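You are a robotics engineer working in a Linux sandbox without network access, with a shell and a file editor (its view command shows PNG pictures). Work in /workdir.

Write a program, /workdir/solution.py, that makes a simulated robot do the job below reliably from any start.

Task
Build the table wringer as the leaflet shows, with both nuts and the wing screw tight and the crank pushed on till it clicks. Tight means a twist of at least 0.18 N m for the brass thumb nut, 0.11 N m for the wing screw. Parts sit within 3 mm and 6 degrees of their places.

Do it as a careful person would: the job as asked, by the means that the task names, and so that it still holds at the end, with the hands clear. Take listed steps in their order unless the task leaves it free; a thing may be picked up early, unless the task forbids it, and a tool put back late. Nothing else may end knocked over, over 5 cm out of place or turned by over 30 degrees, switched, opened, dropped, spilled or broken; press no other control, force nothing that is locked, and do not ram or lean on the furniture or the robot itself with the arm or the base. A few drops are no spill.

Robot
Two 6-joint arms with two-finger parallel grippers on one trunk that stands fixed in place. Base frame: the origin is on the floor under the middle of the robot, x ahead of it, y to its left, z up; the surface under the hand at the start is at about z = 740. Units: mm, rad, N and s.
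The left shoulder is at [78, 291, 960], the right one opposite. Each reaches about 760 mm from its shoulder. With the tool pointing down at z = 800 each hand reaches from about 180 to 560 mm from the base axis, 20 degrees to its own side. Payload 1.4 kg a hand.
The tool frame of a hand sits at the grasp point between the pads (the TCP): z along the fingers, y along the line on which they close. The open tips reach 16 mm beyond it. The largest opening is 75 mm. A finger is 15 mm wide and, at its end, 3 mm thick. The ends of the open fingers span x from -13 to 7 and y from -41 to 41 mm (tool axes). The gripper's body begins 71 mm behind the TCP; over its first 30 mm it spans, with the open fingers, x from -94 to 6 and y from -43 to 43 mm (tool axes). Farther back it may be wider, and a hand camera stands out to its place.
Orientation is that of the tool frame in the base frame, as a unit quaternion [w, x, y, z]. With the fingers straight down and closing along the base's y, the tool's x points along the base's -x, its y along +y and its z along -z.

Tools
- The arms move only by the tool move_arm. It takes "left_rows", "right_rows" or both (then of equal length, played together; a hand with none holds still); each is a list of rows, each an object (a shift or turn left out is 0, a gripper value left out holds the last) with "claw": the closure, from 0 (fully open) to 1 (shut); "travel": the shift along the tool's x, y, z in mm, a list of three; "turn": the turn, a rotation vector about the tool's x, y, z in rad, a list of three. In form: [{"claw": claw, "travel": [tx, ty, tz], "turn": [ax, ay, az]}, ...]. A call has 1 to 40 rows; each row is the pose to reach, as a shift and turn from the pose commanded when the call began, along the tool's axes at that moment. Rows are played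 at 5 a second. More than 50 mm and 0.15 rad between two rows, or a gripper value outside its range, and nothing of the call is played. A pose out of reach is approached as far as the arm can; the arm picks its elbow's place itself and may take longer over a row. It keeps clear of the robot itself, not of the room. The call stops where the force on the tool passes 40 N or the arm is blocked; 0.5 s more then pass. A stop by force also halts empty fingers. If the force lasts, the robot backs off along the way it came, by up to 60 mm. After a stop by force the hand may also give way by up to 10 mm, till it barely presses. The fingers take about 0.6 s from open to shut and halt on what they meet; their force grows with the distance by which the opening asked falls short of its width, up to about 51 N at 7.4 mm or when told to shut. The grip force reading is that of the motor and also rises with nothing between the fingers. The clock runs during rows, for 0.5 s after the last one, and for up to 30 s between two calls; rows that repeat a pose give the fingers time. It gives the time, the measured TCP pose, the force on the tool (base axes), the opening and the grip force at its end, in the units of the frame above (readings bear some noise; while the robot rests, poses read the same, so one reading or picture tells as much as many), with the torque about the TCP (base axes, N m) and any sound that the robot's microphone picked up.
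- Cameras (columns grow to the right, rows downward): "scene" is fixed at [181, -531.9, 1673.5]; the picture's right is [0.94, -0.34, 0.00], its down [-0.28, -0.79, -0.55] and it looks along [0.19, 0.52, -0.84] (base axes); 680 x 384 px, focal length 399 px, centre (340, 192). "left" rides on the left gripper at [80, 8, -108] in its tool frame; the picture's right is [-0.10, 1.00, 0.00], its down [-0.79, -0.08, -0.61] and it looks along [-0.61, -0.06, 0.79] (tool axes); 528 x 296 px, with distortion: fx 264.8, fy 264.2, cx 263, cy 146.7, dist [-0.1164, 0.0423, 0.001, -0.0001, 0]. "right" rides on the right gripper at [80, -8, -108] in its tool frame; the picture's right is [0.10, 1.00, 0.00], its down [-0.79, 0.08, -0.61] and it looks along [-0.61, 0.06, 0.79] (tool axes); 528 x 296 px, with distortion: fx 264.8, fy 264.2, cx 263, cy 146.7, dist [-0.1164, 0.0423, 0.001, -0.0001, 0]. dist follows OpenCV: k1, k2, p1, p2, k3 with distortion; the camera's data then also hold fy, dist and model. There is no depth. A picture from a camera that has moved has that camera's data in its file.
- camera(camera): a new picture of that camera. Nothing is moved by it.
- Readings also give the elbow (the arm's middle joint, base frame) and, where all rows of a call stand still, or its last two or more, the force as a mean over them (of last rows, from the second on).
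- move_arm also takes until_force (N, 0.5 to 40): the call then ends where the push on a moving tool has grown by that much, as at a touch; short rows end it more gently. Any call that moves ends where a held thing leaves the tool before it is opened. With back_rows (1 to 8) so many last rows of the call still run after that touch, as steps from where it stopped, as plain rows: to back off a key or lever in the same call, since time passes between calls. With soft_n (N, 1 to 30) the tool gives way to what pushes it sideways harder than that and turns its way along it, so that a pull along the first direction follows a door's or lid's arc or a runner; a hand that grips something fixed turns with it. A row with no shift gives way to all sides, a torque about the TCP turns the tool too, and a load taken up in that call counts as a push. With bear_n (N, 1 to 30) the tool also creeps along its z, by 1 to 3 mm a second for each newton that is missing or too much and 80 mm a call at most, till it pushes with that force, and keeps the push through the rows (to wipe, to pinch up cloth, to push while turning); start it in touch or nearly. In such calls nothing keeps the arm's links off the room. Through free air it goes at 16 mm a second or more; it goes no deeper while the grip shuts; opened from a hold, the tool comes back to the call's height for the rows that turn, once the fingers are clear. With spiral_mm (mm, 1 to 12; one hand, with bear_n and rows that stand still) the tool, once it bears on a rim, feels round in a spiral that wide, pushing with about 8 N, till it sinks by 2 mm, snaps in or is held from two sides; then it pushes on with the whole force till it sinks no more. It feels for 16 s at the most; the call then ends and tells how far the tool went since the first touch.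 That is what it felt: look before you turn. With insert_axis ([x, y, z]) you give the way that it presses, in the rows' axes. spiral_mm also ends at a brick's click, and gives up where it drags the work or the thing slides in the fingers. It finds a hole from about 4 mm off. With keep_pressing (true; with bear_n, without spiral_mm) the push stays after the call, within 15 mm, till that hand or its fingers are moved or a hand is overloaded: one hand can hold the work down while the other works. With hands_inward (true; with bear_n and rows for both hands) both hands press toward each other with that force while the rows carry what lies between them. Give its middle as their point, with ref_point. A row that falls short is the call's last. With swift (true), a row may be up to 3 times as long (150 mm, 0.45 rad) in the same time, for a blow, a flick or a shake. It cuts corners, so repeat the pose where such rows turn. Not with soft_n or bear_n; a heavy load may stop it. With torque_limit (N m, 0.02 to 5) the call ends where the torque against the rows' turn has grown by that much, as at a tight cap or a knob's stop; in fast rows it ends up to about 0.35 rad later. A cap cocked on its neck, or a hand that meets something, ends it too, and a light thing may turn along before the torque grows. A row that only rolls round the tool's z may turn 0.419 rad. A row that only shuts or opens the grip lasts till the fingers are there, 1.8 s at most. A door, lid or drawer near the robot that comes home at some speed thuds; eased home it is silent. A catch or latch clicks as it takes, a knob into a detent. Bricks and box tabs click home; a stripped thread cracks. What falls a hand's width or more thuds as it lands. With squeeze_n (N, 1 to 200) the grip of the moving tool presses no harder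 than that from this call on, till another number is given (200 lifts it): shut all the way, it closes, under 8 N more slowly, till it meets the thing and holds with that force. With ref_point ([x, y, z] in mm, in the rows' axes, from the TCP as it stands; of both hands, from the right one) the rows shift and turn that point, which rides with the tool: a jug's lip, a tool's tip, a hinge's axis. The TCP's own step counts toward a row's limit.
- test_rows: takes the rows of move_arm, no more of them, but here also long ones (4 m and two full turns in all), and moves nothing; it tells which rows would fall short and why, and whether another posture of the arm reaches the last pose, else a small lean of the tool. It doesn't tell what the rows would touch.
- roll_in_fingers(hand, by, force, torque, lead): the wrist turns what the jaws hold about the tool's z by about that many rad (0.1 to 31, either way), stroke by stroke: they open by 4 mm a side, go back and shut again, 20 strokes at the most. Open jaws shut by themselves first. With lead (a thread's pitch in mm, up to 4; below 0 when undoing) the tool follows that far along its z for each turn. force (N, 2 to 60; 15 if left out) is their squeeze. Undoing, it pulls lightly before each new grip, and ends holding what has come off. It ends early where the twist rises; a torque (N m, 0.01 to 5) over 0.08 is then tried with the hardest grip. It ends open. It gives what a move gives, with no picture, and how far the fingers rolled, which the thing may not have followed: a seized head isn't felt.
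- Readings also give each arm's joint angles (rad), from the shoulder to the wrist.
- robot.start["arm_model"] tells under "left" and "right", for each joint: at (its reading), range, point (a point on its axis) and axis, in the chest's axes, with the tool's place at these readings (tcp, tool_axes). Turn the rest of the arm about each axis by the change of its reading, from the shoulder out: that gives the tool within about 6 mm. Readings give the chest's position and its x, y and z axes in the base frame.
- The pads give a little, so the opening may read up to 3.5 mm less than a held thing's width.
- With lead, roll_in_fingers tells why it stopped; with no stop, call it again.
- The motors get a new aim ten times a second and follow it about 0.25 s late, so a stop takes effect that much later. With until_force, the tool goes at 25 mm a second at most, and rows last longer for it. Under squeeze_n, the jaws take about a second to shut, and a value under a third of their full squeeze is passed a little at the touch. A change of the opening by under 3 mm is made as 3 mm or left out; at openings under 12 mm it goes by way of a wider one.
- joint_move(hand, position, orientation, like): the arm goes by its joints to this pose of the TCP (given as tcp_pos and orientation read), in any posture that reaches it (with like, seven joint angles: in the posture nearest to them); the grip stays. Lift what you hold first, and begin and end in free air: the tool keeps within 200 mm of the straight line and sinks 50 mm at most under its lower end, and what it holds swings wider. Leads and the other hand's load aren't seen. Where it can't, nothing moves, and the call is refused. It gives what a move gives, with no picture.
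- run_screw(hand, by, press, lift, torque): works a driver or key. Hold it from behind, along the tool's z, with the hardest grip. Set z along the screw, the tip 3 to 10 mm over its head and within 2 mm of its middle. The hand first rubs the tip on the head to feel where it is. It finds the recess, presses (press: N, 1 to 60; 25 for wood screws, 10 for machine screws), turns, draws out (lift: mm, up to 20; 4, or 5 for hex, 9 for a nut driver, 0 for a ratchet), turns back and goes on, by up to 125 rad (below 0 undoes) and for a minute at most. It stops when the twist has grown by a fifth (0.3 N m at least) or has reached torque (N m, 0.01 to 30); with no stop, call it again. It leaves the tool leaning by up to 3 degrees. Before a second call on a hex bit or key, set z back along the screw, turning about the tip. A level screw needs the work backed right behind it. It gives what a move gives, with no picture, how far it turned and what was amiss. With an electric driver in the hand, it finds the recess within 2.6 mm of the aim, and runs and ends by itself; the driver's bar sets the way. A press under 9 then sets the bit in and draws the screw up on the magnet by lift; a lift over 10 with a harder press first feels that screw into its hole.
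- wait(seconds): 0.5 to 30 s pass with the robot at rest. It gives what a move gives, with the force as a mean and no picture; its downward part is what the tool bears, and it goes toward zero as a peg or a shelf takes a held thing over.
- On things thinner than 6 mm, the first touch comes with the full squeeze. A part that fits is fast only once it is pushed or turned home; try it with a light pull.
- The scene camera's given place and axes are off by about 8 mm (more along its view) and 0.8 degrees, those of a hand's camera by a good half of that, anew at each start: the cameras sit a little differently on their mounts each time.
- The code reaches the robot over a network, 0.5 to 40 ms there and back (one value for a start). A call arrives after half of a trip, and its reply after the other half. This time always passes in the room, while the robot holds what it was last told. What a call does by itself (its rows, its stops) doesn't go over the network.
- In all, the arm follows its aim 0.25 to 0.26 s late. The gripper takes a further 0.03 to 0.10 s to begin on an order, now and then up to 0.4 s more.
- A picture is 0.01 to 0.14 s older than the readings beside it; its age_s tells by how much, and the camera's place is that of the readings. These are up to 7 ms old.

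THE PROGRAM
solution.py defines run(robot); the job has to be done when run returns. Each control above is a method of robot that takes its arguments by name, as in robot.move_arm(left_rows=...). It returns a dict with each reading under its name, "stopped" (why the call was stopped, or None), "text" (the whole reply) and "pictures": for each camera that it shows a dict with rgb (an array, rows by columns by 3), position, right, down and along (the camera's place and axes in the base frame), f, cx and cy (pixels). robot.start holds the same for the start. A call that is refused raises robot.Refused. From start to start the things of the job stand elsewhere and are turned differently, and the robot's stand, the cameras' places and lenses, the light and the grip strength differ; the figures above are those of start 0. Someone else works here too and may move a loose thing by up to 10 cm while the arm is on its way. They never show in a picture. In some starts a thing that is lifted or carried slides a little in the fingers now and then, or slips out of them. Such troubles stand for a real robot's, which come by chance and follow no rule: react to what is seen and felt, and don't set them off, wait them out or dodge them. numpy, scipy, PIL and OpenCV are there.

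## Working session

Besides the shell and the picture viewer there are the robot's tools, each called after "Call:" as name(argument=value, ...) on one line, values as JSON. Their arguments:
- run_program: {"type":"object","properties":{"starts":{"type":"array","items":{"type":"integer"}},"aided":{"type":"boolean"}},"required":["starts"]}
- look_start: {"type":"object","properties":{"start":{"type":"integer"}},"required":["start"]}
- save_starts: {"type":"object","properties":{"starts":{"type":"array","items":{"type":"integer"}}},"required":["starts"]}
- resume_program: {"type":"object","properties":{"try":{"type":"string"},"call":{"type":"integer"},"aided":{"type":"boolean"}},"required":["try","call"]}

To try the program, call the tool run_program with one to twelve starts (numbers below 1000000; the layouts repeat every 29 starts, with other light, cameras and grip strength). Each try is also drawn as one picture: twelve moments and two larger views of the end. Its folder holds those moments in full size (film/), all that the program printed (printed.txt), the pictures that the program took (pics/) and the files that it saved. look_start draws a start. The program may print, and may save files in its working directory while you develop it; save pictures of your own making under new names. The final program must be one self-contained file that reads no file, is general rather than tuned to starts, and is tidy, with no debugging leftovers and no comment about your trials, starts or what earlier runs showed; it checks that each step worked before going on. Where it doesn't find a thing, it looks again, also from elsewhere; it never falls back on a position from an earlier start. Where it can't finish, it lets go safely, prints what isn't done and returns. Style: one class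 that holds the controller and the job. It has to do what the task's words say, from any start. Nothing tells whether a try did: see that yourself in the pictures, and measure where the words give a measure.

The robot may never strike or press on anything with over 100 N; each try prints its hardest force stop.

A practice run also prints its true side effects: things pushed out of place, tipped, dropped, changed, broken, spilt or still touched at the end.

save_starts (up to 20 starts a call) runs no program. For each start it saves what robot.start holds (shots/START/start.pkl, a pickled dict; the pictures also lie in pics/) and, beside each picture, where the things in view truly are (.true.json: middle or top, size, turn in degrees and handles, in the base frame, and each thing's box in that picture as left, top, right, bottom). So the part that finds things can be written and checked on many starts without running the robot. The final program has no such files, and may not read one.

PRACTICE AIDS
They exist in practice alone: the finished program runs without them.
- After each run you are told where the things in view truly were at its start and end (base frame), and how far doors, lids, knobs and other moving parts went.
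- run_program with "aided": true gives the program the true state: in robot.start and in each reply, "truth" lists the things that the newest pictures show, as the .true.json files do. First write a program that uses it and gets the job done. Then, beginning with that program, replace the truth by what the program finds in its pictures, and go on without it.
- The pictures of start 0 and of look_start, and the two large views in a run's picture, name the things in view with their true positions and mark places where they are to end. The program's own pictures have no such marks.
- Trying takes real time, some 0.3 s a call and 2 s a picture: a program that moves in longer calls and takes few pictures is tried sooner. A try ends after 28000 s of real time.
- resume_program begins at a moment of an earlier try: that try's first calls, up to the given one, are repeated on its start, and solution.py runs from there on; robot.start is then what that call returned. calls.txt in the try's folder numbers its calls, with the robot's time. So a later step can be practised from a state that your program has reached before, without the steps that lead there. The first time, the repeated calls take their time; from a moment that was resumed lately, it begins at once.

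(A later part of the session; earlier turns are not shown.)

```bash
cd /workdir; cat src/j_plan.py
```

```text
    # -- choosing grips, and ways to bring a part from one place to another ---------------------

    @staticmethod
    def resting(thing, pose, cost=0.0):
        """A place from which a thing is lifted, or on which it is set down."""
        poses = pose @ ALIKE.get(thing.kind, HALF_TURNS)
        return Record(pose=pose, poses=poses, ends=poses, cost=cost, costs=np.zeros(len(poses)),
                      way=np.outer((0, 15, 35, 55), (0, 0, 1)), slack=10, allowed=True, finesse=0, wary=False)

    def headroom(self, thing, poses):
        """The least gap round a thing that is lifted straight from each of some poses."""
        lifts = shift(0, 0, np.arange(22, 100, 22))[:, None] @ poses
        return self.gaps(apply(lifts.reshape(-1, 4, 4), skin(thing.kind, 20)), [thing]).reshape(
            len(lifts), len(poses), -1).min((0, 2))

    def source(self, thing):
        """The place where a thing is now: in the frame, on the table, or there under another."""
        place = self.resting(thing, thing.pose)
        if thing.seat:
            rise = np.linspace(0, thing.seat.free - self.height(thing), 6)
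            place.way, place.slack = np.outer(rise, self.frame.pose[:3, :3] @ thing.seat.axis), 6
        elif self.headroom(thing, thing.pose[None])[0] < 1:
            length, heading = grid(np.arange(20, 141, 20), np.arange(12) * 30 * DEG)
            asides = np.c_[length * np.cos(heading), length * np.sin(heading), 0 * length + 6]
            way = apply(shift(asides[:, None] * np.linspace(0.2, 1, 5)[:, None]).reshape(-1, 4, 4)
                        @ thing.pose, skin(thing.kind, 20))
            room = self.gaps(way, [thing]).reshape(len(asides), -1).min(1)
            best = np.argmax(np.minimum(room, 3) + np.minimum(
                self.headroom(thing, shift(asides) @ thing.pose), 12) / 2 - length / 100)
            place.way = np.r_[np.outer((0, 0.3), asides[best]), asides[best] + place.way]
        elif min(norm((thing.pose[:3, 3] - shoulder(hand))[:2]) for hand in HANDS) > 560:
            place.way = place.way[:3]
        return place

    def seating(self, spot, wary=False):
        """The place of a part in the frame; a wary hand also seeks a good view of the frame."""
        pose, axis = self.frame.pose @ spot.pose, self.frame.pose[:3, :3] @ spot.axis
        swings = np.arange(-90, 91, 10) * DEG
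        turns = {"screw": ANY_TURN, "crank": spin("x", swings)}.get(
            spot.kind, ALIKE.get(spot.kind, HALF_TURNS))
        k, drop = grid(range(len(turns)), spot.drops)
        ends = pose @ turns[k]
        way = np.outer(np.linspace(0, spot.free, int(spot.free / 18) + 2), axis)
        allowed = abs(GRIPS["screw"].tilts) <= 50 if spot.kind == "screw" else True
        return Record(pose=pose, poses=shift(np.outer(drop, axis)) @ ends, ends=ends, cost=0.0,
                      costs=4 * swings[k] ** 2 if spot.kind == "crank" else drop / 45, way=way,
                      slack=6, allowed=allowed, finesse=5, wary=wary and spot.kind != "crank")

    @staticmethod
    def backed(tools, mm):
        """Tool poses drawn back upward, as far as that is square to the fingers' closing."""
        across = tools[..., :3, 1]
        return shift(mm * unit((0, 0, 1) - across * across[..., 2:])) @ tools

    def raised(self, hand, tool, mm):
        """A tool pose drawn back upward; where the arm can't keep its attitude, it leans outward."""
        tool = self.backed(tool, mm)
        tips = apply(tool, (0, 0, 16))
        axis = np.cross(unit((tips - shoulder(hand)) * (1, 1, 0)), (0, 0, 1))
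        leaning = about(tips, twist(np.outer(np.arange(0, 36, 5) * DEG, np.r_[0, 0, 0, axis]))) @ tool
        return leaning[np.argmax(np.minimum(self.reach(hand, leaning), 0.05))]

    def poor_view(self, hand, tools, thing):
        """A cost for tool poses from which the camera sees little of the frame, sees it flatly, or
        can't see the thing in the fingers."""
        x, y, z = np.moveaxis(apply(inv(tools @ self.mount[hand]) @ self.frame.pose, LANDMARKS), -1, 0)
        seen = (abs(x) < z) & (abs(y) < 0.55 * z) & (y < np.maximum(abs(x) - 0.15 * z, 0))
        tilt = -np.arcsin(tools[..., 2, 0]) / DEG
        sight = apply(tools, np.linspace((0, 0, 12), self.mount[hand][:3, 3], 12)[2:])
        return (2.5 * np.maximum(1 - seen.mean(-1) / 0.35, 0) + 2.5 * (np.maximum(tilt - 5, 0) / 25) ** 2
                + 3 * (self.gaps(sight, [thing]).min(1) < 5))

    def shunned(self, hand, tools):
        """A cost for tool poses like those at which something has gone wrong before."""
        cost = np.zeros(tools.shape[:-2])
        for tool in self.mishaps[hand]:
            miss = tools - tool
            cost += 3 * np.maximum(1 - norm(miss[..., :3, 3]) / 60 - norm(norm(miss[..., :3, :3])) / 1.2, 0)
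        return cost

    def rate(self, thing, place, exact=True):
        """Finds what each grip costs at a place, for each hand, and in which of its poses."""
        grip, kept = GRIPS[thing.kind], (thing.pose, thing.hand)
        thing.pose, thing.hand = place.pose, None
        drop = norm(place.poses[:, :3, 3] - place.ends[:, :3, 3])[:, None]
        share = np.maximum(1 - drop / np.maximum(norm(place.way), 1e-6), 0)
        tools = (shift(share[..., None] * place.way) @ place.poses[:, None])[:, None] @ grip.poses[:, None]
        costs = []
        for hand in HANDS:
            ends = np.stack([tools[:, :, 0], tools[:, :, -1], self.backed(tools[:, :, 0], 35)])
            q, margin = self.posture(hand, ends)
            margin, bend = margin.min(0), q[..., 2].min(0) - FOREARM_BEND
            cost = np.where((margin > 0.01) & place.allowed, place.costs[:, None] + grip.costs / 2
                            + 2 * np.maximum(1 - margin / 0.2, 0) ** 2 + POOR * (margin < 0.04)
                            + place.finesse * np.maximum(1 - bend / 0.95, 0) ** 1.5
                            + self.shunned(hand, tools[:, :, 0]), np.inf)
            if place.wary:
                cost[cost < np.inf] += self.poor_view(hand, tools[cost < np.inf, -2], thing)
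            if exact:
                self.add_clearance(hand, thing, tools, cost, grip.width + place.slack)
            else:
                low = apply(tools[:, :, 0], hand_balls(hand, round(grip.width))[::3, :3])[..., 2].min(-1)
                cost[low < TABLE + 2] = np.inf
            costs.append(cost)
        thing.pose, thing.hand = kept
        place.rated, place.best, place.exact = np.min(costs, 1), np.argmin(costs, 1), exact
        return place

    def add_clearance(self, hand, thing, tools, cost, opening):
        """Adds a cost for lack of room, wherever that may decide between the poses of a grip."""
        done = np.zeros(cost.shape, bool)
        while True:
            best = cost.argmin(0), np.arange(cost.shape[1])
            todo = ~done[best] & np.isfinite(cost[best])
            if not todo.any():
                return
            pick = best[0][todo], best[1][todo]
            paths = np.concatenate([tools[pick], *(self.backed(tools[pick][:, :1], mm)
                                                   for mm in (15, 35))], 1)
            gap = self.clearance(hand, paths[:, 0], opening, [thing], alone=True)
            gap[self.clearance(hand, paths[:, 0], opening, alone=True) < 1] = -FAR
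            clear = gap > -0.5
            if clear.any():
                rest = self.clearance(hand, paths[clear, 1:].reshape(-1, 4, 4), opening, [thing], alone=True)
                gap[clear] = np.minimum(gap[clear], rest.reshape(clear.sum(), -1).min(1))
            cost[pick] += np.where(gap > -0.5, 3 * np.maximum(1 - gap / 7, 0) ** 2 + POOR * (gap < 1.5), np.inf)
            done[pick] = True

    def pick_cost(self, thing):
        return self.rate(thing, self.source(thing)).rated.min()

    def holds_of(self, thing, sort, hand):
        """The better rough holds of one sort that a hand has, each as its cost, the hand and its pose."""
        tools, found = thing.pose @ inv(LYING.get(thing.kind, np.eye(4))) @ sort.poses, []
        margin = self.reach(hand, np.stack([tools, self.backed(tools, 35)])).min(0)
        costs = sort.costs + 3 * np.maximum(1 - margin / 0.12, 0) ** 2 + self.shunned(hand, tools)
        order = np.argsort(np.where(margin > 0.01, costs, np.inf))[:(margin > 0.01).sum()]
        for chunk in np.array_split(order, len(order) // 150 + 1):
            if len(chunk) and len(found) < 80:
                gaps = np.min([self.clearance(hand, self.backed(tools[chunk], mm), sort.width, alone=True)
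                               for mm in (0, 15, 35)], 0)
                found += [(costs[k] + 3 * max(1 - gap / 7, 0) ** 2, hand, tools[k])
                          for k, gap in zip(chunk, gaps) if gap > 1]
        return found

    def tug_ways(self, thing, sort, hand, tool, lift):
        """The better shifts along the table that a roughly held thing has room for."""
        length, heading = grid(np.arange(30, 241, 30), np.arange(24) * 15 * DEG)
        ways = np.c_[length * np.cos(heading), length * np.sin(heading), 0 * length]
        steps = shift(ways[:, None] * np.r_[1:9, 8][:, None] / 8 + np.outer(np.arange(9) < 8, (0, 0, lift)))
        points = apply(thing.pose, skin(thing.kind, 16))
        room = self.gaps(apply(steps, points).reshape(-1, len(points), 3), [thing]).min(1).reshape(-1, 9)
        now, away = self.gaps(points[None], [thing]).min(), norm(steps[..., :3, 3])
        good = (room > np.minimum(now - 2 + away / 10, 18)).all(1) & (room[:, -1] > 15)
        good &= apply_planes(self.table, apply(steps[:, -1], points)).max(1) < -10
        good &= self.reach(hand, steps @ tool).min(1) > 0.01
        if sort.manner == "shove":
            good &= (ways @ thing.pose[:3, :3] @ sort.way > 0.92 * length) & (length < 130)
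        xy = apply(steps[:, -1] @ thing.pose, thing.model.middle)[:, :2]
        wish = np.maximum(abs(norm(xy - shoulder(hand)[:2]) - 370) - 90, 0) / 25 + length / 150 + lift / 18
        wish += np.maximum(260 - xy[:, 0], 0) / 20 - np.minimum(room[:, -1], 45) / 30
        wish += self.shunned(hand, steps[:, -1] @ tool)
        order, found = np.argsort(np.where(good, wish, np.inf))[:good.sum()], []
        for k in order:
            if len(found) < 12:
                gap = self.clearance(hand, steps[k] @ tool, sort.width, [thing], alone=True)
                if (gap > np.minimum(away[k] / 10, 6)).all():
                    found.append(Record(cost=wish[k], way=ways[k], up=np.array([0, 0, lift]),
                                        sort=sort, hand=hand, tool=tool))
        return found

    def tug_choices(self, thing):
        """The ways in which a thing can be moved by the best rough hold of each sort."""
        for sort in () if thing.seat else TUGS.get(thing.kind, ()):
            holds, tried = [hold for hand in HANDS for hold in self.holds_of(thing, sort, hand)], []
            for cost, hand, tool in sorted(holds, key=lambda hold: hold[0]):
                if len(tried) < 5 and all(norm((tool - other)[:3, :3].ravel()) > 0.3 for other in tried):
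                    tried.append(tool)
                    ways = [way for lift in ((0,) if thing.model.radius > 70 else (7, 55))
                            for way in self.tug_ways(thing, sort, hand, tool, lift)]
                    for way in ways:
                        way.cost += cost / 3
                        yield way
                    if ways:
                        break

    def handy(self, thing, soon=False):
        """Whether a hand can get hold of a thing; if it is to be soon, after one rough shift at most."""
        return np.isfinite(self.pick_cost(thing)) or any(
            not soon or np.isfinite(self.cost_there(thing, way.way)) for way in self.tug_choices(thing))

    def cost_there(self, thing, way):
        """What picking a thing up would cost once it has been shifted."""
        kept, thing.pose = thing.pose, shift(way) @ thing.pose
        cost, thing.pose = self.pick_cost(thing), kept
        return cost

    def free_spots(self, thing, keep_clear=(), room=22, spacing=30):
        """Poses on the table where a thing has room, with the room that it has there."""
        folds = FOLDS.get(thing.kind, 2)
        turns = np.arange(0, 2 * np.pi / folds - 0.01, spacing * DEG) if folds else [0]
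        x, y, yaw = grid(np.arange(190, 640, spacing), np.arange(-600, 601, spacing), turns)
        lying = FLIPPED_CRANK if thing.pose[2, 2] < -0.9 else LYING.get(thing.kind, np.eye(4))
        poses = flat(x, y, yaw) @ shift(-apply(lying, thing.model.middle) * (1, 1, 0)) @ lying
        points = apply(lying, skin(thing.kind, 20)) * (1, 1, 0) + (0, 0, 8)
        points = apply(poses @ inv(lying), np.unique(points.round(), axis=0))
        gap = np.minimum(self.gaps(points, [thing]), 10 - apply_planes(self.table, points)).min(1)
        for frames, zone in keep_clear:
            for frame in frames:
                gap = np.minimum(gap, outside(apply(inv(frame), points), zone).min(1) - 5)
        good = gap > room
        if good.any():
            good[good] = self.headroom(thing, poses[good]) > min(room, 15)
        return poses[good], gap[good]

    def perches(self, thing):
        """Places on top of the screw's holder, where a finger can get under a board's edge."""
        poses = self.all_of("holder")[0].pose @ spin("z", np.arange(4) * 90 * DEG) @ shift(0, 12, 37.5)
        gaps = self.gaps(apply(poses, thing.model.points[::8]), [thing] + self.all_of("holder"))
        return [self.resting(thing, pose, 0.5) for pose in poses[gaps.min(1) > 10]]

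    def stopovers(self, thing, room=22, spacing=30):
        """Places on which a thing may be set down to be gripped anew."""
        poses, gap = self.free_spots(thing, (), room, spacing)
        xy = apply(poses, thing.model.middle)[:, :2]
        spans = np.array([norm(xy - shoulder(hand)[:2]) for hand in HANDS])
        places, taken, toll = [], np.zeros(len(poses), bool), 0.5 if self.movable(thing) else POOR / 2
        for wish in (spans.max(0), abs(spans[0] - 330), spans.max(0), abs(spans[1] - 330)) * 3:
            if not taken.all():
                k = np.argmin(np.where(taken, np.inf, wish - 2 * np.minimum(gap, 45)))
                here = (norm(xy - xy[k]) < 1) & ~taken
                places += [self.resting(thing, pose, toll + max(22 - size, 0) / 4)
                           for pose, size in zip(poses[here], gap[here])]
                taken |= norm(xy - xy[k]) < 50
        return places + (self.perches(thing) if thing.kind == "board" else [])

    def chain(self, thing, places):
        """The cheapest way from the first of some places to the second: its cost and its legs."""
        while True:
            rated = np.array([place.rated.ravel() + place.cost for place in places])
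            legs = rated[:, None] + rated + 2
            costs, before = dijkstra(legs.min(-1), indices=0, return_predecessors=True)
            if before[1] < 0:
                return np.inf, []
            chain = [1]
            while chain[0]:
                chain.insert(0, before[chain[0]])
            if all(places[k].exact for k in chain):
                break
            for k in chain:
                if not places[k].exact:
                    self.rate(thing, places[k])
        found = []
        for a, b in zip(chain, chain[1:]):
            side, k = np.unravel_index(legs[a, b].argmin(), places[a].rated.shape)
            found.append(Record(hand=HANDS[side], grip=GRIPS[thing.kind].poses[k], cost=legs[a, b].min(),
                                start=places[a], first=places[a].best[side, k],
                                end=places[b], last=places[b].best[side, k]))
        return costs[1], found

    def plan(self, thing, goal, direct=False):
        """The legs (hand, grip, from, to) that bring a thing to a place at the least cost."""
        places = [self.rate(thing, self.source(thing)), self.rate(thing, goal)]
        if not np.isfinite(goal.rated).any():
            raise Setback(f"the place of the {thing.kind} is out of reach")
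        cost, legs = self.chain(thing, places)
        for enough, room, spacing in () if direct else ((4.6 + goal.wary, 22, 30), (2 * POOR, 9, 15)):
            if cost > enough:
                places += [self.rate(thing, place, False) for place in self.stopovers(thing, room, spacing)]
                cost, legs = self.chain(thing, places)
        if not legs:
            raise Setback(f"no grips lead the {thing.kind} to its place")
        return legs
```

```bash
cd /workdir; cat src/e_parts.py; cat src/i_motion.py
```

```text
# ---------------------------------------------------------------------------------------------
# The wringer. Its x runs along the rollers to the crank, its front is at -y. The origin of each
# part is in the middle of its underside; that of a roller, crank or screw is on its axis.

SIGNS = (1, -1)
STUDS = ((100.0, -16.5), (-100.0, 16.5))
PIN_X, PIN_Y = 60.0, 57.6


def frame_shape():
    pieces = [box(-124.6, 115, -69.3, 69.3, 3, 13.6, "green"),
              prism([(-24, 13.6), (24, 13.6), (14, 99.6), (-14, 99.6)], "x", -123, -119.4, "red")]
    for stud in STUDS:
        pieces += [rod(stud, "z", 175.5, 215.8, 3.7, "steel"),
                   rod(stud, "z", 215.8, 219.5, 3.7, "steel", 2.2)]
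    for s in SIGNS:
        pieces.append(prism([(-49.3, 13.6), (49.3, 13.6), (26.6, 58), (-26.6, 58)], "x",
                            s * 92.5, s * 107.5, "green"))
        for t in SIGNS:
            pin, tip = (s * PIN_X, t * PIN_Y), 93.3 if t > 0 else 112.3
            post = [(6.9, 58), (26.6, 58), (26.6, 175.5), (10.8, 175.5), (6.9, 169.8)]
            pieces += [prism([(t * y, z) for y, z in post], "x", s * 92.5, s * 107.5, "green"),
                       rod(pin, "z", 13.6, 87.9, 5.6, "green"), rod(pin, "z", 87.9, tip, 4, "steel"),
                       rod(pin, "z", tip, tip + 5.4, 4, "steel", 2.8)]
    return solid(pieces, 4)


def slider_shape(x, y, core, prongs, stuff):
    """A bearing or pressure block: a core between two flanges, each with two prongs."""
    pieces = [box(-8.95, 8.95, -5.55, 5.55, *core, stuff)]
    for s in SIGNS:
        pieces.append(box(s * 8.95, s * x, -y, y, *core, stuff))
        pieces += [box(s * 8.95, s * x, t * 7.25, t * y, *prongs, stuff) for t in SIGNS]
    return solid(pieces, 1.5)


def pan_shape():
    floor = [(s * x, t * y) for s, t, order in ((1, 1, 1), (-1, 1, -1), (-1, -1, 1), (1, -1, -1))
             for x, y in ((88.8, 45), (84, 49.9))[::order]]
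    pieces = [prism(floor, "z", 0, 2, "white")]
    for s in SIGNS:
        for low, high, stuff in ((0, 19.9, "wall"), (19.9, 20, "rim")):
            pieces += [box(-84, 84, s * 47.2, s * 49.9, low, high, stuff),
                       box(s * 86.1, s * 88.8, -45, 45, low, high, stuff)]
    return solid(pieces, 4)


def roller_shape(long_end, stuff):
    return solid([rod((0, 0), "x", -85.4, 85.4, 22, stuff), rod((0, 0), "x", -115.6, -85.4, 6, "steel"),
                  rod((0, 0), "x", 85.4, long_end, 6, "steel")])


def spring_shape():
    bow = ((0, 20.6), (20, 19.2), (45, 13.6), (80, 8.3), (117.8, 8.3))
    pieces = [box(s * 115.3, s * 117.8, -6, 6, 0, 5.8, "blue") for s in SIGNS]
    pieces += [prism([(s * a, b), (s * c, d), (s * c, d - 2.5), (s * a, b - 2.5)], "y", -6, 6, "blue")
               for s in SIGNS for (a, b), (c, d) in zip(bow, bow[1:])]
    return solid(pieces)


def screw_shape():
    wing = [box(-23.9, 23.9, -2.3, 2.3, 44.13, 59.57, "black"),
            box(-23.9, 23.9, -5.57, 5.57, 47.4, 56.3, "black")]
    wing += [rod((s * 2.3, z), "x", -22.9, 22.9, 3.3, "black") for s in SIGNS for z in (47.4, 56.3)]
    return solid(wing + [rod((0, 0), "z", 40.3, 57.5, 7.8, "black"), rod((0, 0), "z", 2, 40.3, 3.85, "steel"),
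                         rod((0, 0), "z", 0, 2, 2.3, "steel", 3.85)], 1.5, rocking=5 * DEG)


def crank_shape():
    return solid([rod((0, 0), "x", 0, 21.4, 11.7, "red"), rod((0, 0), "x", -0.02, 0.01, 6.9, "hole"),
                  box(12.1, 18.7, 9, 65.4, -7.4, 7.4, "red"),
                  rod((60, 0), "x", 18.7, 25.7, 5, "beech", 12), rod((60, 0), "x", 25.7, 66, 12, "beech"),
                  rod((60, 0), "x", 66, 69, 12, "beech", 10.5)], 2)


SHAPES = {
    "frame": frame_shape(),
    "pan": pan_shape(),
    "bearing": slider_shape(12.6, 14, (0, 15.8), (15.8, 21.3), "brass"),
    "wooden roller": roller_shape(137, "beech"),
    "top roller": roller_shape(115.6, "white"),
    "block": slider_shape(12.4, 13.6, (7.3, 25.9), (0, 7.3), "black"),
    "spring": spring_shape(),
    "beam": solid([box(-114, 114, -27, 27, 0, 16, "red"), rod((0, 0), "z", 16, 20.1, 10.4, "brass"),
                   hole((0, 0), 20.1, 4.45)] + [hole(stud, 16, 4.45) for stud in STUDS]),
    "collar": solid([rod((0, 0), "z", 0, 12, 9.5, "steel"), hole((0, 0), 12, 4.3)], 1.5),
    "nut": solid([rod((0, 0), "z", 5.2, 17, 13.35, "brass"), hole((0, 0), 17, 4.15)], 1.5),
    "screw": screw_shape(),
    "board": solid([box(-80, 80, -25, 25, 0, 12, "wood")]
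                   + [hole((s * PIN_X, 0), 12, 4.7) for s in SIGNS]),
    "guide": solid([rod((0, 0), "z", 0, 22, 10.1, "yellow"), hole((0, 0), 22, 4.4)], 1.5),
    "crank": crank_shape(),
    "holder": solid([box(-21.7, 21.7, -21.7, 21.7, 0, 37.5, "wood"), hole((0, 0), 37.5, 4.85)], 2),
    "cradle": solid([box(-82, 82, -72, 72, 0, 8, "wood")]
                    + [box(-75, 75, s * y - 3, s * y + 3, 8, 15, "wood")
                       for s in SIGNS for y in (21, 61)], 4),
    "leaflet": solid([prism([(0, 5), (150, 265), (152, 264), (2, 4)], "y", -211, 211, "paper")], 8),
}
# The front of the robot's own beam, which may hide things from a hand's camera.
SHELF = solid([box(100, 157, y, y + 80, 800, 843, "black") for y in range(-400, 400, 80)], 40)
# How a thing lies on the table, where it does not stand on its origin; on what else it may lie.
LYING = {"wooden roller": shift(0, 0, 22), "top roller": shift(0, 0, 22), "crank": shift(0, 0, 11.9),
         "screw": shift(0, 40, 7.8) @ spin("x", 90 * DEG)}
FLIPPED_CRANK = LYING["crank"] @ spin("x", np.pi)
SUPPORTS = {"wooden roller": ("cradle", 8), "top roller": ("cradle", 8), "board": ("holder", 37.5)}
# Into how many like sectors a turn about the vertical divides; 0 for round things.
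FOLDS = {"frame": 1, "wooden roller": 1, "screw": 1, "crank": 1, "leaflet": 1, "holder": 4,
         "collar": 0, "nut": 0, "guide": 0}


@lru_cache(None)
def skin(kind, step=9):
    """Points spread evenly over a thing."""
    model = SHAPES[kind]
    step = min(model.radius / 3, step)
    points = np.stack(grid(*(np.linspace(a, b, int((b - a) / step) + 2)
                             for a, b in zip(model.low, model.high))), 1)
    return points[abs(distance(model, points) + step / 6) < step / 2]


    # -- moving: an order is a pose as the motors read it, all other poses are true ones --------

    def call(self, control, **arguments):
        try:
            self.reply = getattr(self.robot, control)(**arguments)
        except self.robot.Refused as refusal:
            raise Setback(f"a move was refused: {refusal}") from None
        self.clicked |= any(sound in str(self.reply.get("heard")) for sound in ("click", "snap"))
        return self.reply

    def reading(self, hand):
        T = shift(self.reply[hand + "_tcp_pos"])
        T[:3, :3] = Rotation.from_quat(np.roll(self.reply[hand + "_orientation"], -1)).as_matrix()
        return T

    def width(self, hand):
        return self.reply[hand + "_width"]

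    def truly(self, hand, order):
        return true_tool(hand, inverse(hand, order)[0], self.errors[hand])

    def tool(self, hand):
        return self.truly(hand, self.reading(hand))

    def aim(self, hand, T, rounds=3):
        """The order that brings the tool to a pose."""
        order = T
        for _ in range(rounds):
            q = inverse(hand, order)[0]
            order = T @ inv(true_tool(hand, q, self.errors[hand])) @ forward(hand, q)
        return order

    def posture(self, hand, T):
        """The angles that a pose needs, and how far they stay from their limits, as read and truly."""
        q, margin = inverse(hand, self.aim(hand, T, 1))
        return q, np.minimum(margin, (JOINT_LIMITS - abs(q + self.errors[hand][OFFSET])).min(-1))

    def reach(self, hand, T):
        return self.posture(hand, T)[1]

    def play(self, hand, orders, opening=None, hold=2, **options):
        """Plays orders as rows; tells whether they ran to their end.

        A row that falls a little short ends a call, and the next call goes on from there."""
        orders = list(orders) + [orders[-1]] * hold
        for _ in range(24):
            steps = untwist(inv(self.order[hand]) @ np.array(orders[:40])).round(6)
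            count = int(np.argmax(np.r_[norm(steps[:, 3:]) > 2.3, True]))
            rows = [{"travel": v[:3].tolist(), "turn": v[3:].tolist()} for v in steps[:count]]
            if opening is not None:
                self.opening[hand] = opening
                rows[0]["claw"] = float(1 - opening / OPEN)
            if self.call("move_arm", **{hand + "_rows": rows}, **options)["stopped"]:
                break
            short = re.search(r"\(row (\d+):.*?short by ([\d.]+) mm and ([\d.]+) rad", self.reply["text"])
            count, mm, rad = map(float, short.groups()) if short else (count, 0, 0)
            last, orders = orders[int(count) - 1], orders[int(count):]
            miss = untwist(inv(last) @ self.reading(hand))
            shares = np.minimum((mm, rad) / (norm(miss.reshape(2, 3)) + 1e-6), 1)
            self.order[hand] = last @ twist(miss * shares.repeat(3))
            if mm > 30 or rad > 0.3 or norm(miss[:3]) > 60:
                break
            if short:
                orders = self.line(self.order[hand], [T for T in orders if not np.allclose(T, last)], 48)
            if not orders:
                return True
        self.order[hand] = self.reading(hand)
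        if "passed its limit" in str(self.reply["stopped"]):
            self.jolted.add(hand)
        if self.load[hand] and "left the tool" in str(self.reply["stopped"]):
            self.lose(hand)
        return False

    def halted(self, hand):
        self.jolted.add(hand)
        return Setback(f"the {hand} hand was stopped: {self.reply['stopped'] or 'it falls short'}")

    def lose(self, hand):
        """Notes that a thing has fallen from the fingers, or has turned over between them."""
        thing, self.load[hand] = self.load[hand], None
        self.set_fingers(hand, 0)
        if self.width(hand) > 3:
            thing.askew, self.load[hand] = True, thing
        else:
            thing.pose, thing.hand, thing.lost = self.tool(hand) @ thing.held, None, True
        raise Setback(f"the {thing.kind} slipped in the fingers")

    def line(self, start, orders, step):
        """Rows from one order through others, at most `step` apart."""
        rows = [start]
        for order, mm in zip(orders, np.broadcast_to(step, len(orders))):
            v = untwist(inv(rows[-1]) @ order)
            count = max(norm(v[:3]) / mm, norm(v[3:]) / min(0.11, mm / 120), 1)
            rows += list(between(rows[-1], order, int(np.ceil(count))))
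        return rows[1:]

    def move(self, hand, poses, step=25.0, **options):
        """Goes straight through one or more poses."""
        orders = self.aim(hand, np.reshape(poses, (-1, 4, 4)))
        return self.play(hand, self.line(self.order[hand], orders, step), **options)

    def settle(self, hand):
        """In free air the reading tells where the order truly leads."""
        reading = self.reading(hand)
        near = norm((reading - self.order[hand])[:3, 3]) < 7
        self.order[hand] = between(self.order[hand], reading, 2)[0] if near else reading

    def relax(self, hand):
        """Takes the strain out of an arm that holds something fixed."""
        self.play(hand, self.line(self.order[hand], [shift(0, 0, -1) @ self.reading(hand)], 6))

    def set_fingers(self, hand, opening, **options):
        self.play(hand, [self.order[hand]], float(np.clip(opening, 0, OPEN)), hold=1, **options)

    def look(self, hand):
        pic = picture(self.robot.camera(camera=hand)["pictures"][hand])
        pic.hand, pic.q = hand, inverse(hand, pic.given @ inv(self.given[hand]))[0]
        pic.hidden = hand_mask(pic, self.mount[hand], self.width(hand))
        return pic

    # -- clearance and paths --------------------------------------------------------------------

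    def balls(self, hand, tools, opening):
        """The centres (for each tool pose) and the radii of the balls round a hand and its arm."""
        own, frames = hand_balls(hand, round(opening)), links(hand, inverse(hand, tools)[0])
        arm = np.stack([apply(frames[link], centre) for link, centre, _ in ARM_BALLS], -2)
        return (np.concatenate([apply(tools, own[:, :3]), arm], -2),
                np.r_[own[:, 3], [radius for *_, radius in ARM_BALLS]])

    def gaps(self, points, but=()):
        """How far points (in groups) are from the things on the table."""
        gap = np.full(points.shape[:-1], FAR)
        low, high = points.min(-2), points.max(-2)
        for thing in self.things:
            if thing.hand or thing.lost or any(thing is other for other in but):
                continue
            corners = apply(thing.pose, thing.model.corners)
            a, b = corners.min(0) - FAR, corners.max(0) + FAR
            rows = np.flatnonzero(((high > a) & (low < b)).all(-1))
            i, j = np.nonzero(((points[rows] > a) & (points[rows] < b)).all(-1))
            near = rows[i], j
            gap[near] = np.minimum(gap[near], distance(thing.model, apply(inv(thing.pose), points[near])))
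        return gap

    def clearance(self, hand, tools, opening, but=(), load=None, alone=False):
        """The least gap round the hand, and what it holds, at each of a stack of poses."""
        centres, radii = self.balls(hand, tools, opening)
        if load:
            points = apply(PIVOTS @ load.held if load.askew else load.held, skin(load.kind)).reshape(-1, 3)
            centres = np.concatenate([centres, apply(tools, points)], 1)
            radii = np.r_[radii, np.zeros(len(points))]
        x, y, z = np.moveaxis(centres, -1, 0)
        body = np.min([np.maximum(np.maximum(x - 173, z - 872), abs(y) - 500), np.hypot(x - 30, y) - 70,
                       np.maximum(np.hypot(x - 60, abs(y) - 300) - 75, z - 1040)], 0)
        camera = apply(inv(links(hand, inverse(hand, tools)[0])[0]) @ tools, (87, 0, -117))
        floor = (z - np.minimum(radii, 13)).min(1) - TABLE
        gaps = self.gaps(centres, but)
        gap = np.min([(gaps - radii * (gaps < FAR - 1)).min(1), 3 * (body - radii).min(1),
                      2 * (norm(camera[:, :2]) - 65), floor + 5 * np.clip(floor - 1, 0, 1)], 0)
        if alone:
            return gap
        others, sizes = self.balls(OTHER[hand], self.tool(OTHER[hand]), OPEN)
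        others = others[sizes > 20][None, :, None] - centres[:, None, radii > 20]
        return np.minimum(gap, (norm(others) - 115).min((1, 2)))

    def route(self, hand, goal, wanted):
        """Rows on a clear way to a pose, or None. Two trees of paths grow till they meet.

        Away from both ends the gap has to grow to the one wanted, the faster the wider that is."""
        load = self.load[hand]
        opening = self.width(hand) if load else self.opening[hand]
        ends = np.array([self.truly(hand, self.order[hand]), goal])
        room = self.clearance(hand, ends, opening, load=load)
        q = inverse(hand, np.array([self.order[hand], self.aim(hand, goal)]))[0]
        start, end = np.clip(q, -JOINT_LIMITS, JOINT_LIMITS)

        def extend(a, b):
            q = np.linspace(a, b, int(joint_span(a, b) / 18) + 2)[1:]
            tools = true_tool(hand, q, self.errors[hand])
            gap = self.clearance(hand, tools, opening, load=load)
            away = norm(tools[:, None, :3, 3] - ends[:, :3, 3])
            clear = gap >= np.minimum((np.minimum(room, 12) - 2 + min(wanted, 26) / 50 * away).min(1), wanted)
            return Record(q=q[:np.argmin(np.r_[clear, False])], gap=gap, whole=clear.all())

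        trees, path = ([[start]], [[end]]), [start, end] if extend(start, end).whole else None
        for turn, target in enumerate(self.postures(hand, start, end) if path is None else ()):
            for tree in trees[::1 - 2 * (turn % 2)]:
                chain = tree[np.argmin(joint_span(np.array([c[-1] for c in tree]), target))]
                grown = extend(chain[-1], target)
                if not len(grown.q):
                    break
                target = grown.q[-1 if grown.whole else len(grown.q) * 2 // 3]
                tree.append(chain + [target])
            else:
                if grown.whole:
                    path = trees[0][-1] + trees[1][-1][-2::-1]
                    break
        if path is None:
            return None
        for _ in range(24 * (len(path) > 2)):
            i, j = sorted(self.random.choice(len(path) - 1, 2, replace=False))
            a, b = (path[k] + (path[k + 1] - path[k]) * self.random.random() for k in (i, j))
            if extend(a, b).whole:
                path = path[:i + 1] + [a, b] + path[j + 1:]
        q = np.concatenate([[start]] + [np.linspace(a, b, int(joint_span(a, b) / 12) + 2)[1:]
                                        for a, b in zip(path, path[1:])])
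        return self.pace(hand, q, self.clearance(hand, true_tool(hand, q, self.errors[hand]),
                                                 opening, load=load))

    def postures(self, hand, start, end, count=300):
        """Random joint angles above the way between two postures, the first ones near to it."""
        share = np.clip(self.random.uniform(-0.4, 1.4, (count, 1)), 0, 1)
        spread = np.minimum(0.4 + np.arange(count) / 80, 1.6)[:, None]
        noise = self.random.normal(size=(count, 6)) * spread * (40, 40, 0, 0.2, 0.2, 0.35)
        noise[:, 2] = self.random.uniform(20, 260, count)
        q = inverse(hand, shift(noise[:, :3]) @ forward(hand, start + share * (end - start))
                    @ twist(noise * (0, 0, 0, 1, 1, 1)))[0]
        q[:, 3] = np.minimum(q[:, 3], 1.45 - max(self.errors[hand][3], 0))
        return q[self.reach(hand, true_tool(hand, q, self.errors[hand])) > 0.05]

    @staticmethod
    def pace(hand, q, gap):
        """Spreads rows over a path of joint angles, the closer the less room there is."""
        tools = forward(hand, q)
        v = untwist(inv(tools[:-1]) @ tools[1:])
        step = np.clip(1.3 * np.minimum(gap[1:], gap[:-1]), 12, 32)
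        rows = np.r_[0, np.cumsum(np.maximum(norm(v[:, :3]) / step, norm(v[:, 3:]) / 0.1) + 1e-6)]
        at = np.linspace(0, rows[-1], int(rows[-1]) + 2)[1:]
        return forward(hand, np.stack([np.interp(at, rows, joint) for joint in q.T], 1))

    def travel(self, hand, goal, opening=None):
        """Goes to a pose in free air; the other hand makes room first."""
        if norm(self.reading(OTHER[hand])[:3, 3] - PARKED[OTHER[hand]][:3, 3]) > 60:
            self.go(OTHER[hand], PARKED[OTHER[hand]])
        self.go(hand, goal, opening)

    def roomy(self, hand, tool, openings):
        """The nearest pose at or above a pose where the fingers have room to change their opening."""
        stops = np.array([tool] + [self.raised(hand, tool, mm) for mm in (15, 30, 45, 65)])
        room = np.min([self.clearance(hand, stops, w) for w in np.linspace(*openings, 7)], 0)
        best = np.argmax(np.where(self.reach(hand, stops) > 0.01, np.minimum(room, 8), -FAR))
        return stops[best] if best else tool

    def go(self, hand, goal, opening=None):
        """The fingers narrow as the hand sets out, and widen as it arrives."""
        stop, narrow = goal, None if opening is None else min(opening, self.opening[hand])
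        if narrow != opening:
            stop = self.roomy(hand, goal, (narrow, opening))
        elif opening is not None:
            here = self.truly(hand, self.order[hand])
            start = self.roomy(hand, here, (self.opening[hand], opening))
            if start is not here:
                self.move(hand, start, 12, hold=0)
            self.opening[hand] = opening
        long_load = self.load[hand] and self.load[hand].model.radius > 70
        for wanted in (44, 32, 22, 13, 6)[0 if long_load else 2:]:
            rows = self.route(hand, stop, wanted)
            if rows is not None:
                break
        else:
            raise Setback(f"the {hand} hand finds no clear way")
        if not self.play(hand, self.line(self.order[hand], rows, 48), narrow, 2 * (narrow == opening)):
            raise self.halted(hand)
        if narrow != opening:
            self.set_fingers(hand, opening)
        if stop is not goal:
            self.move(hand, goal, 12)
```

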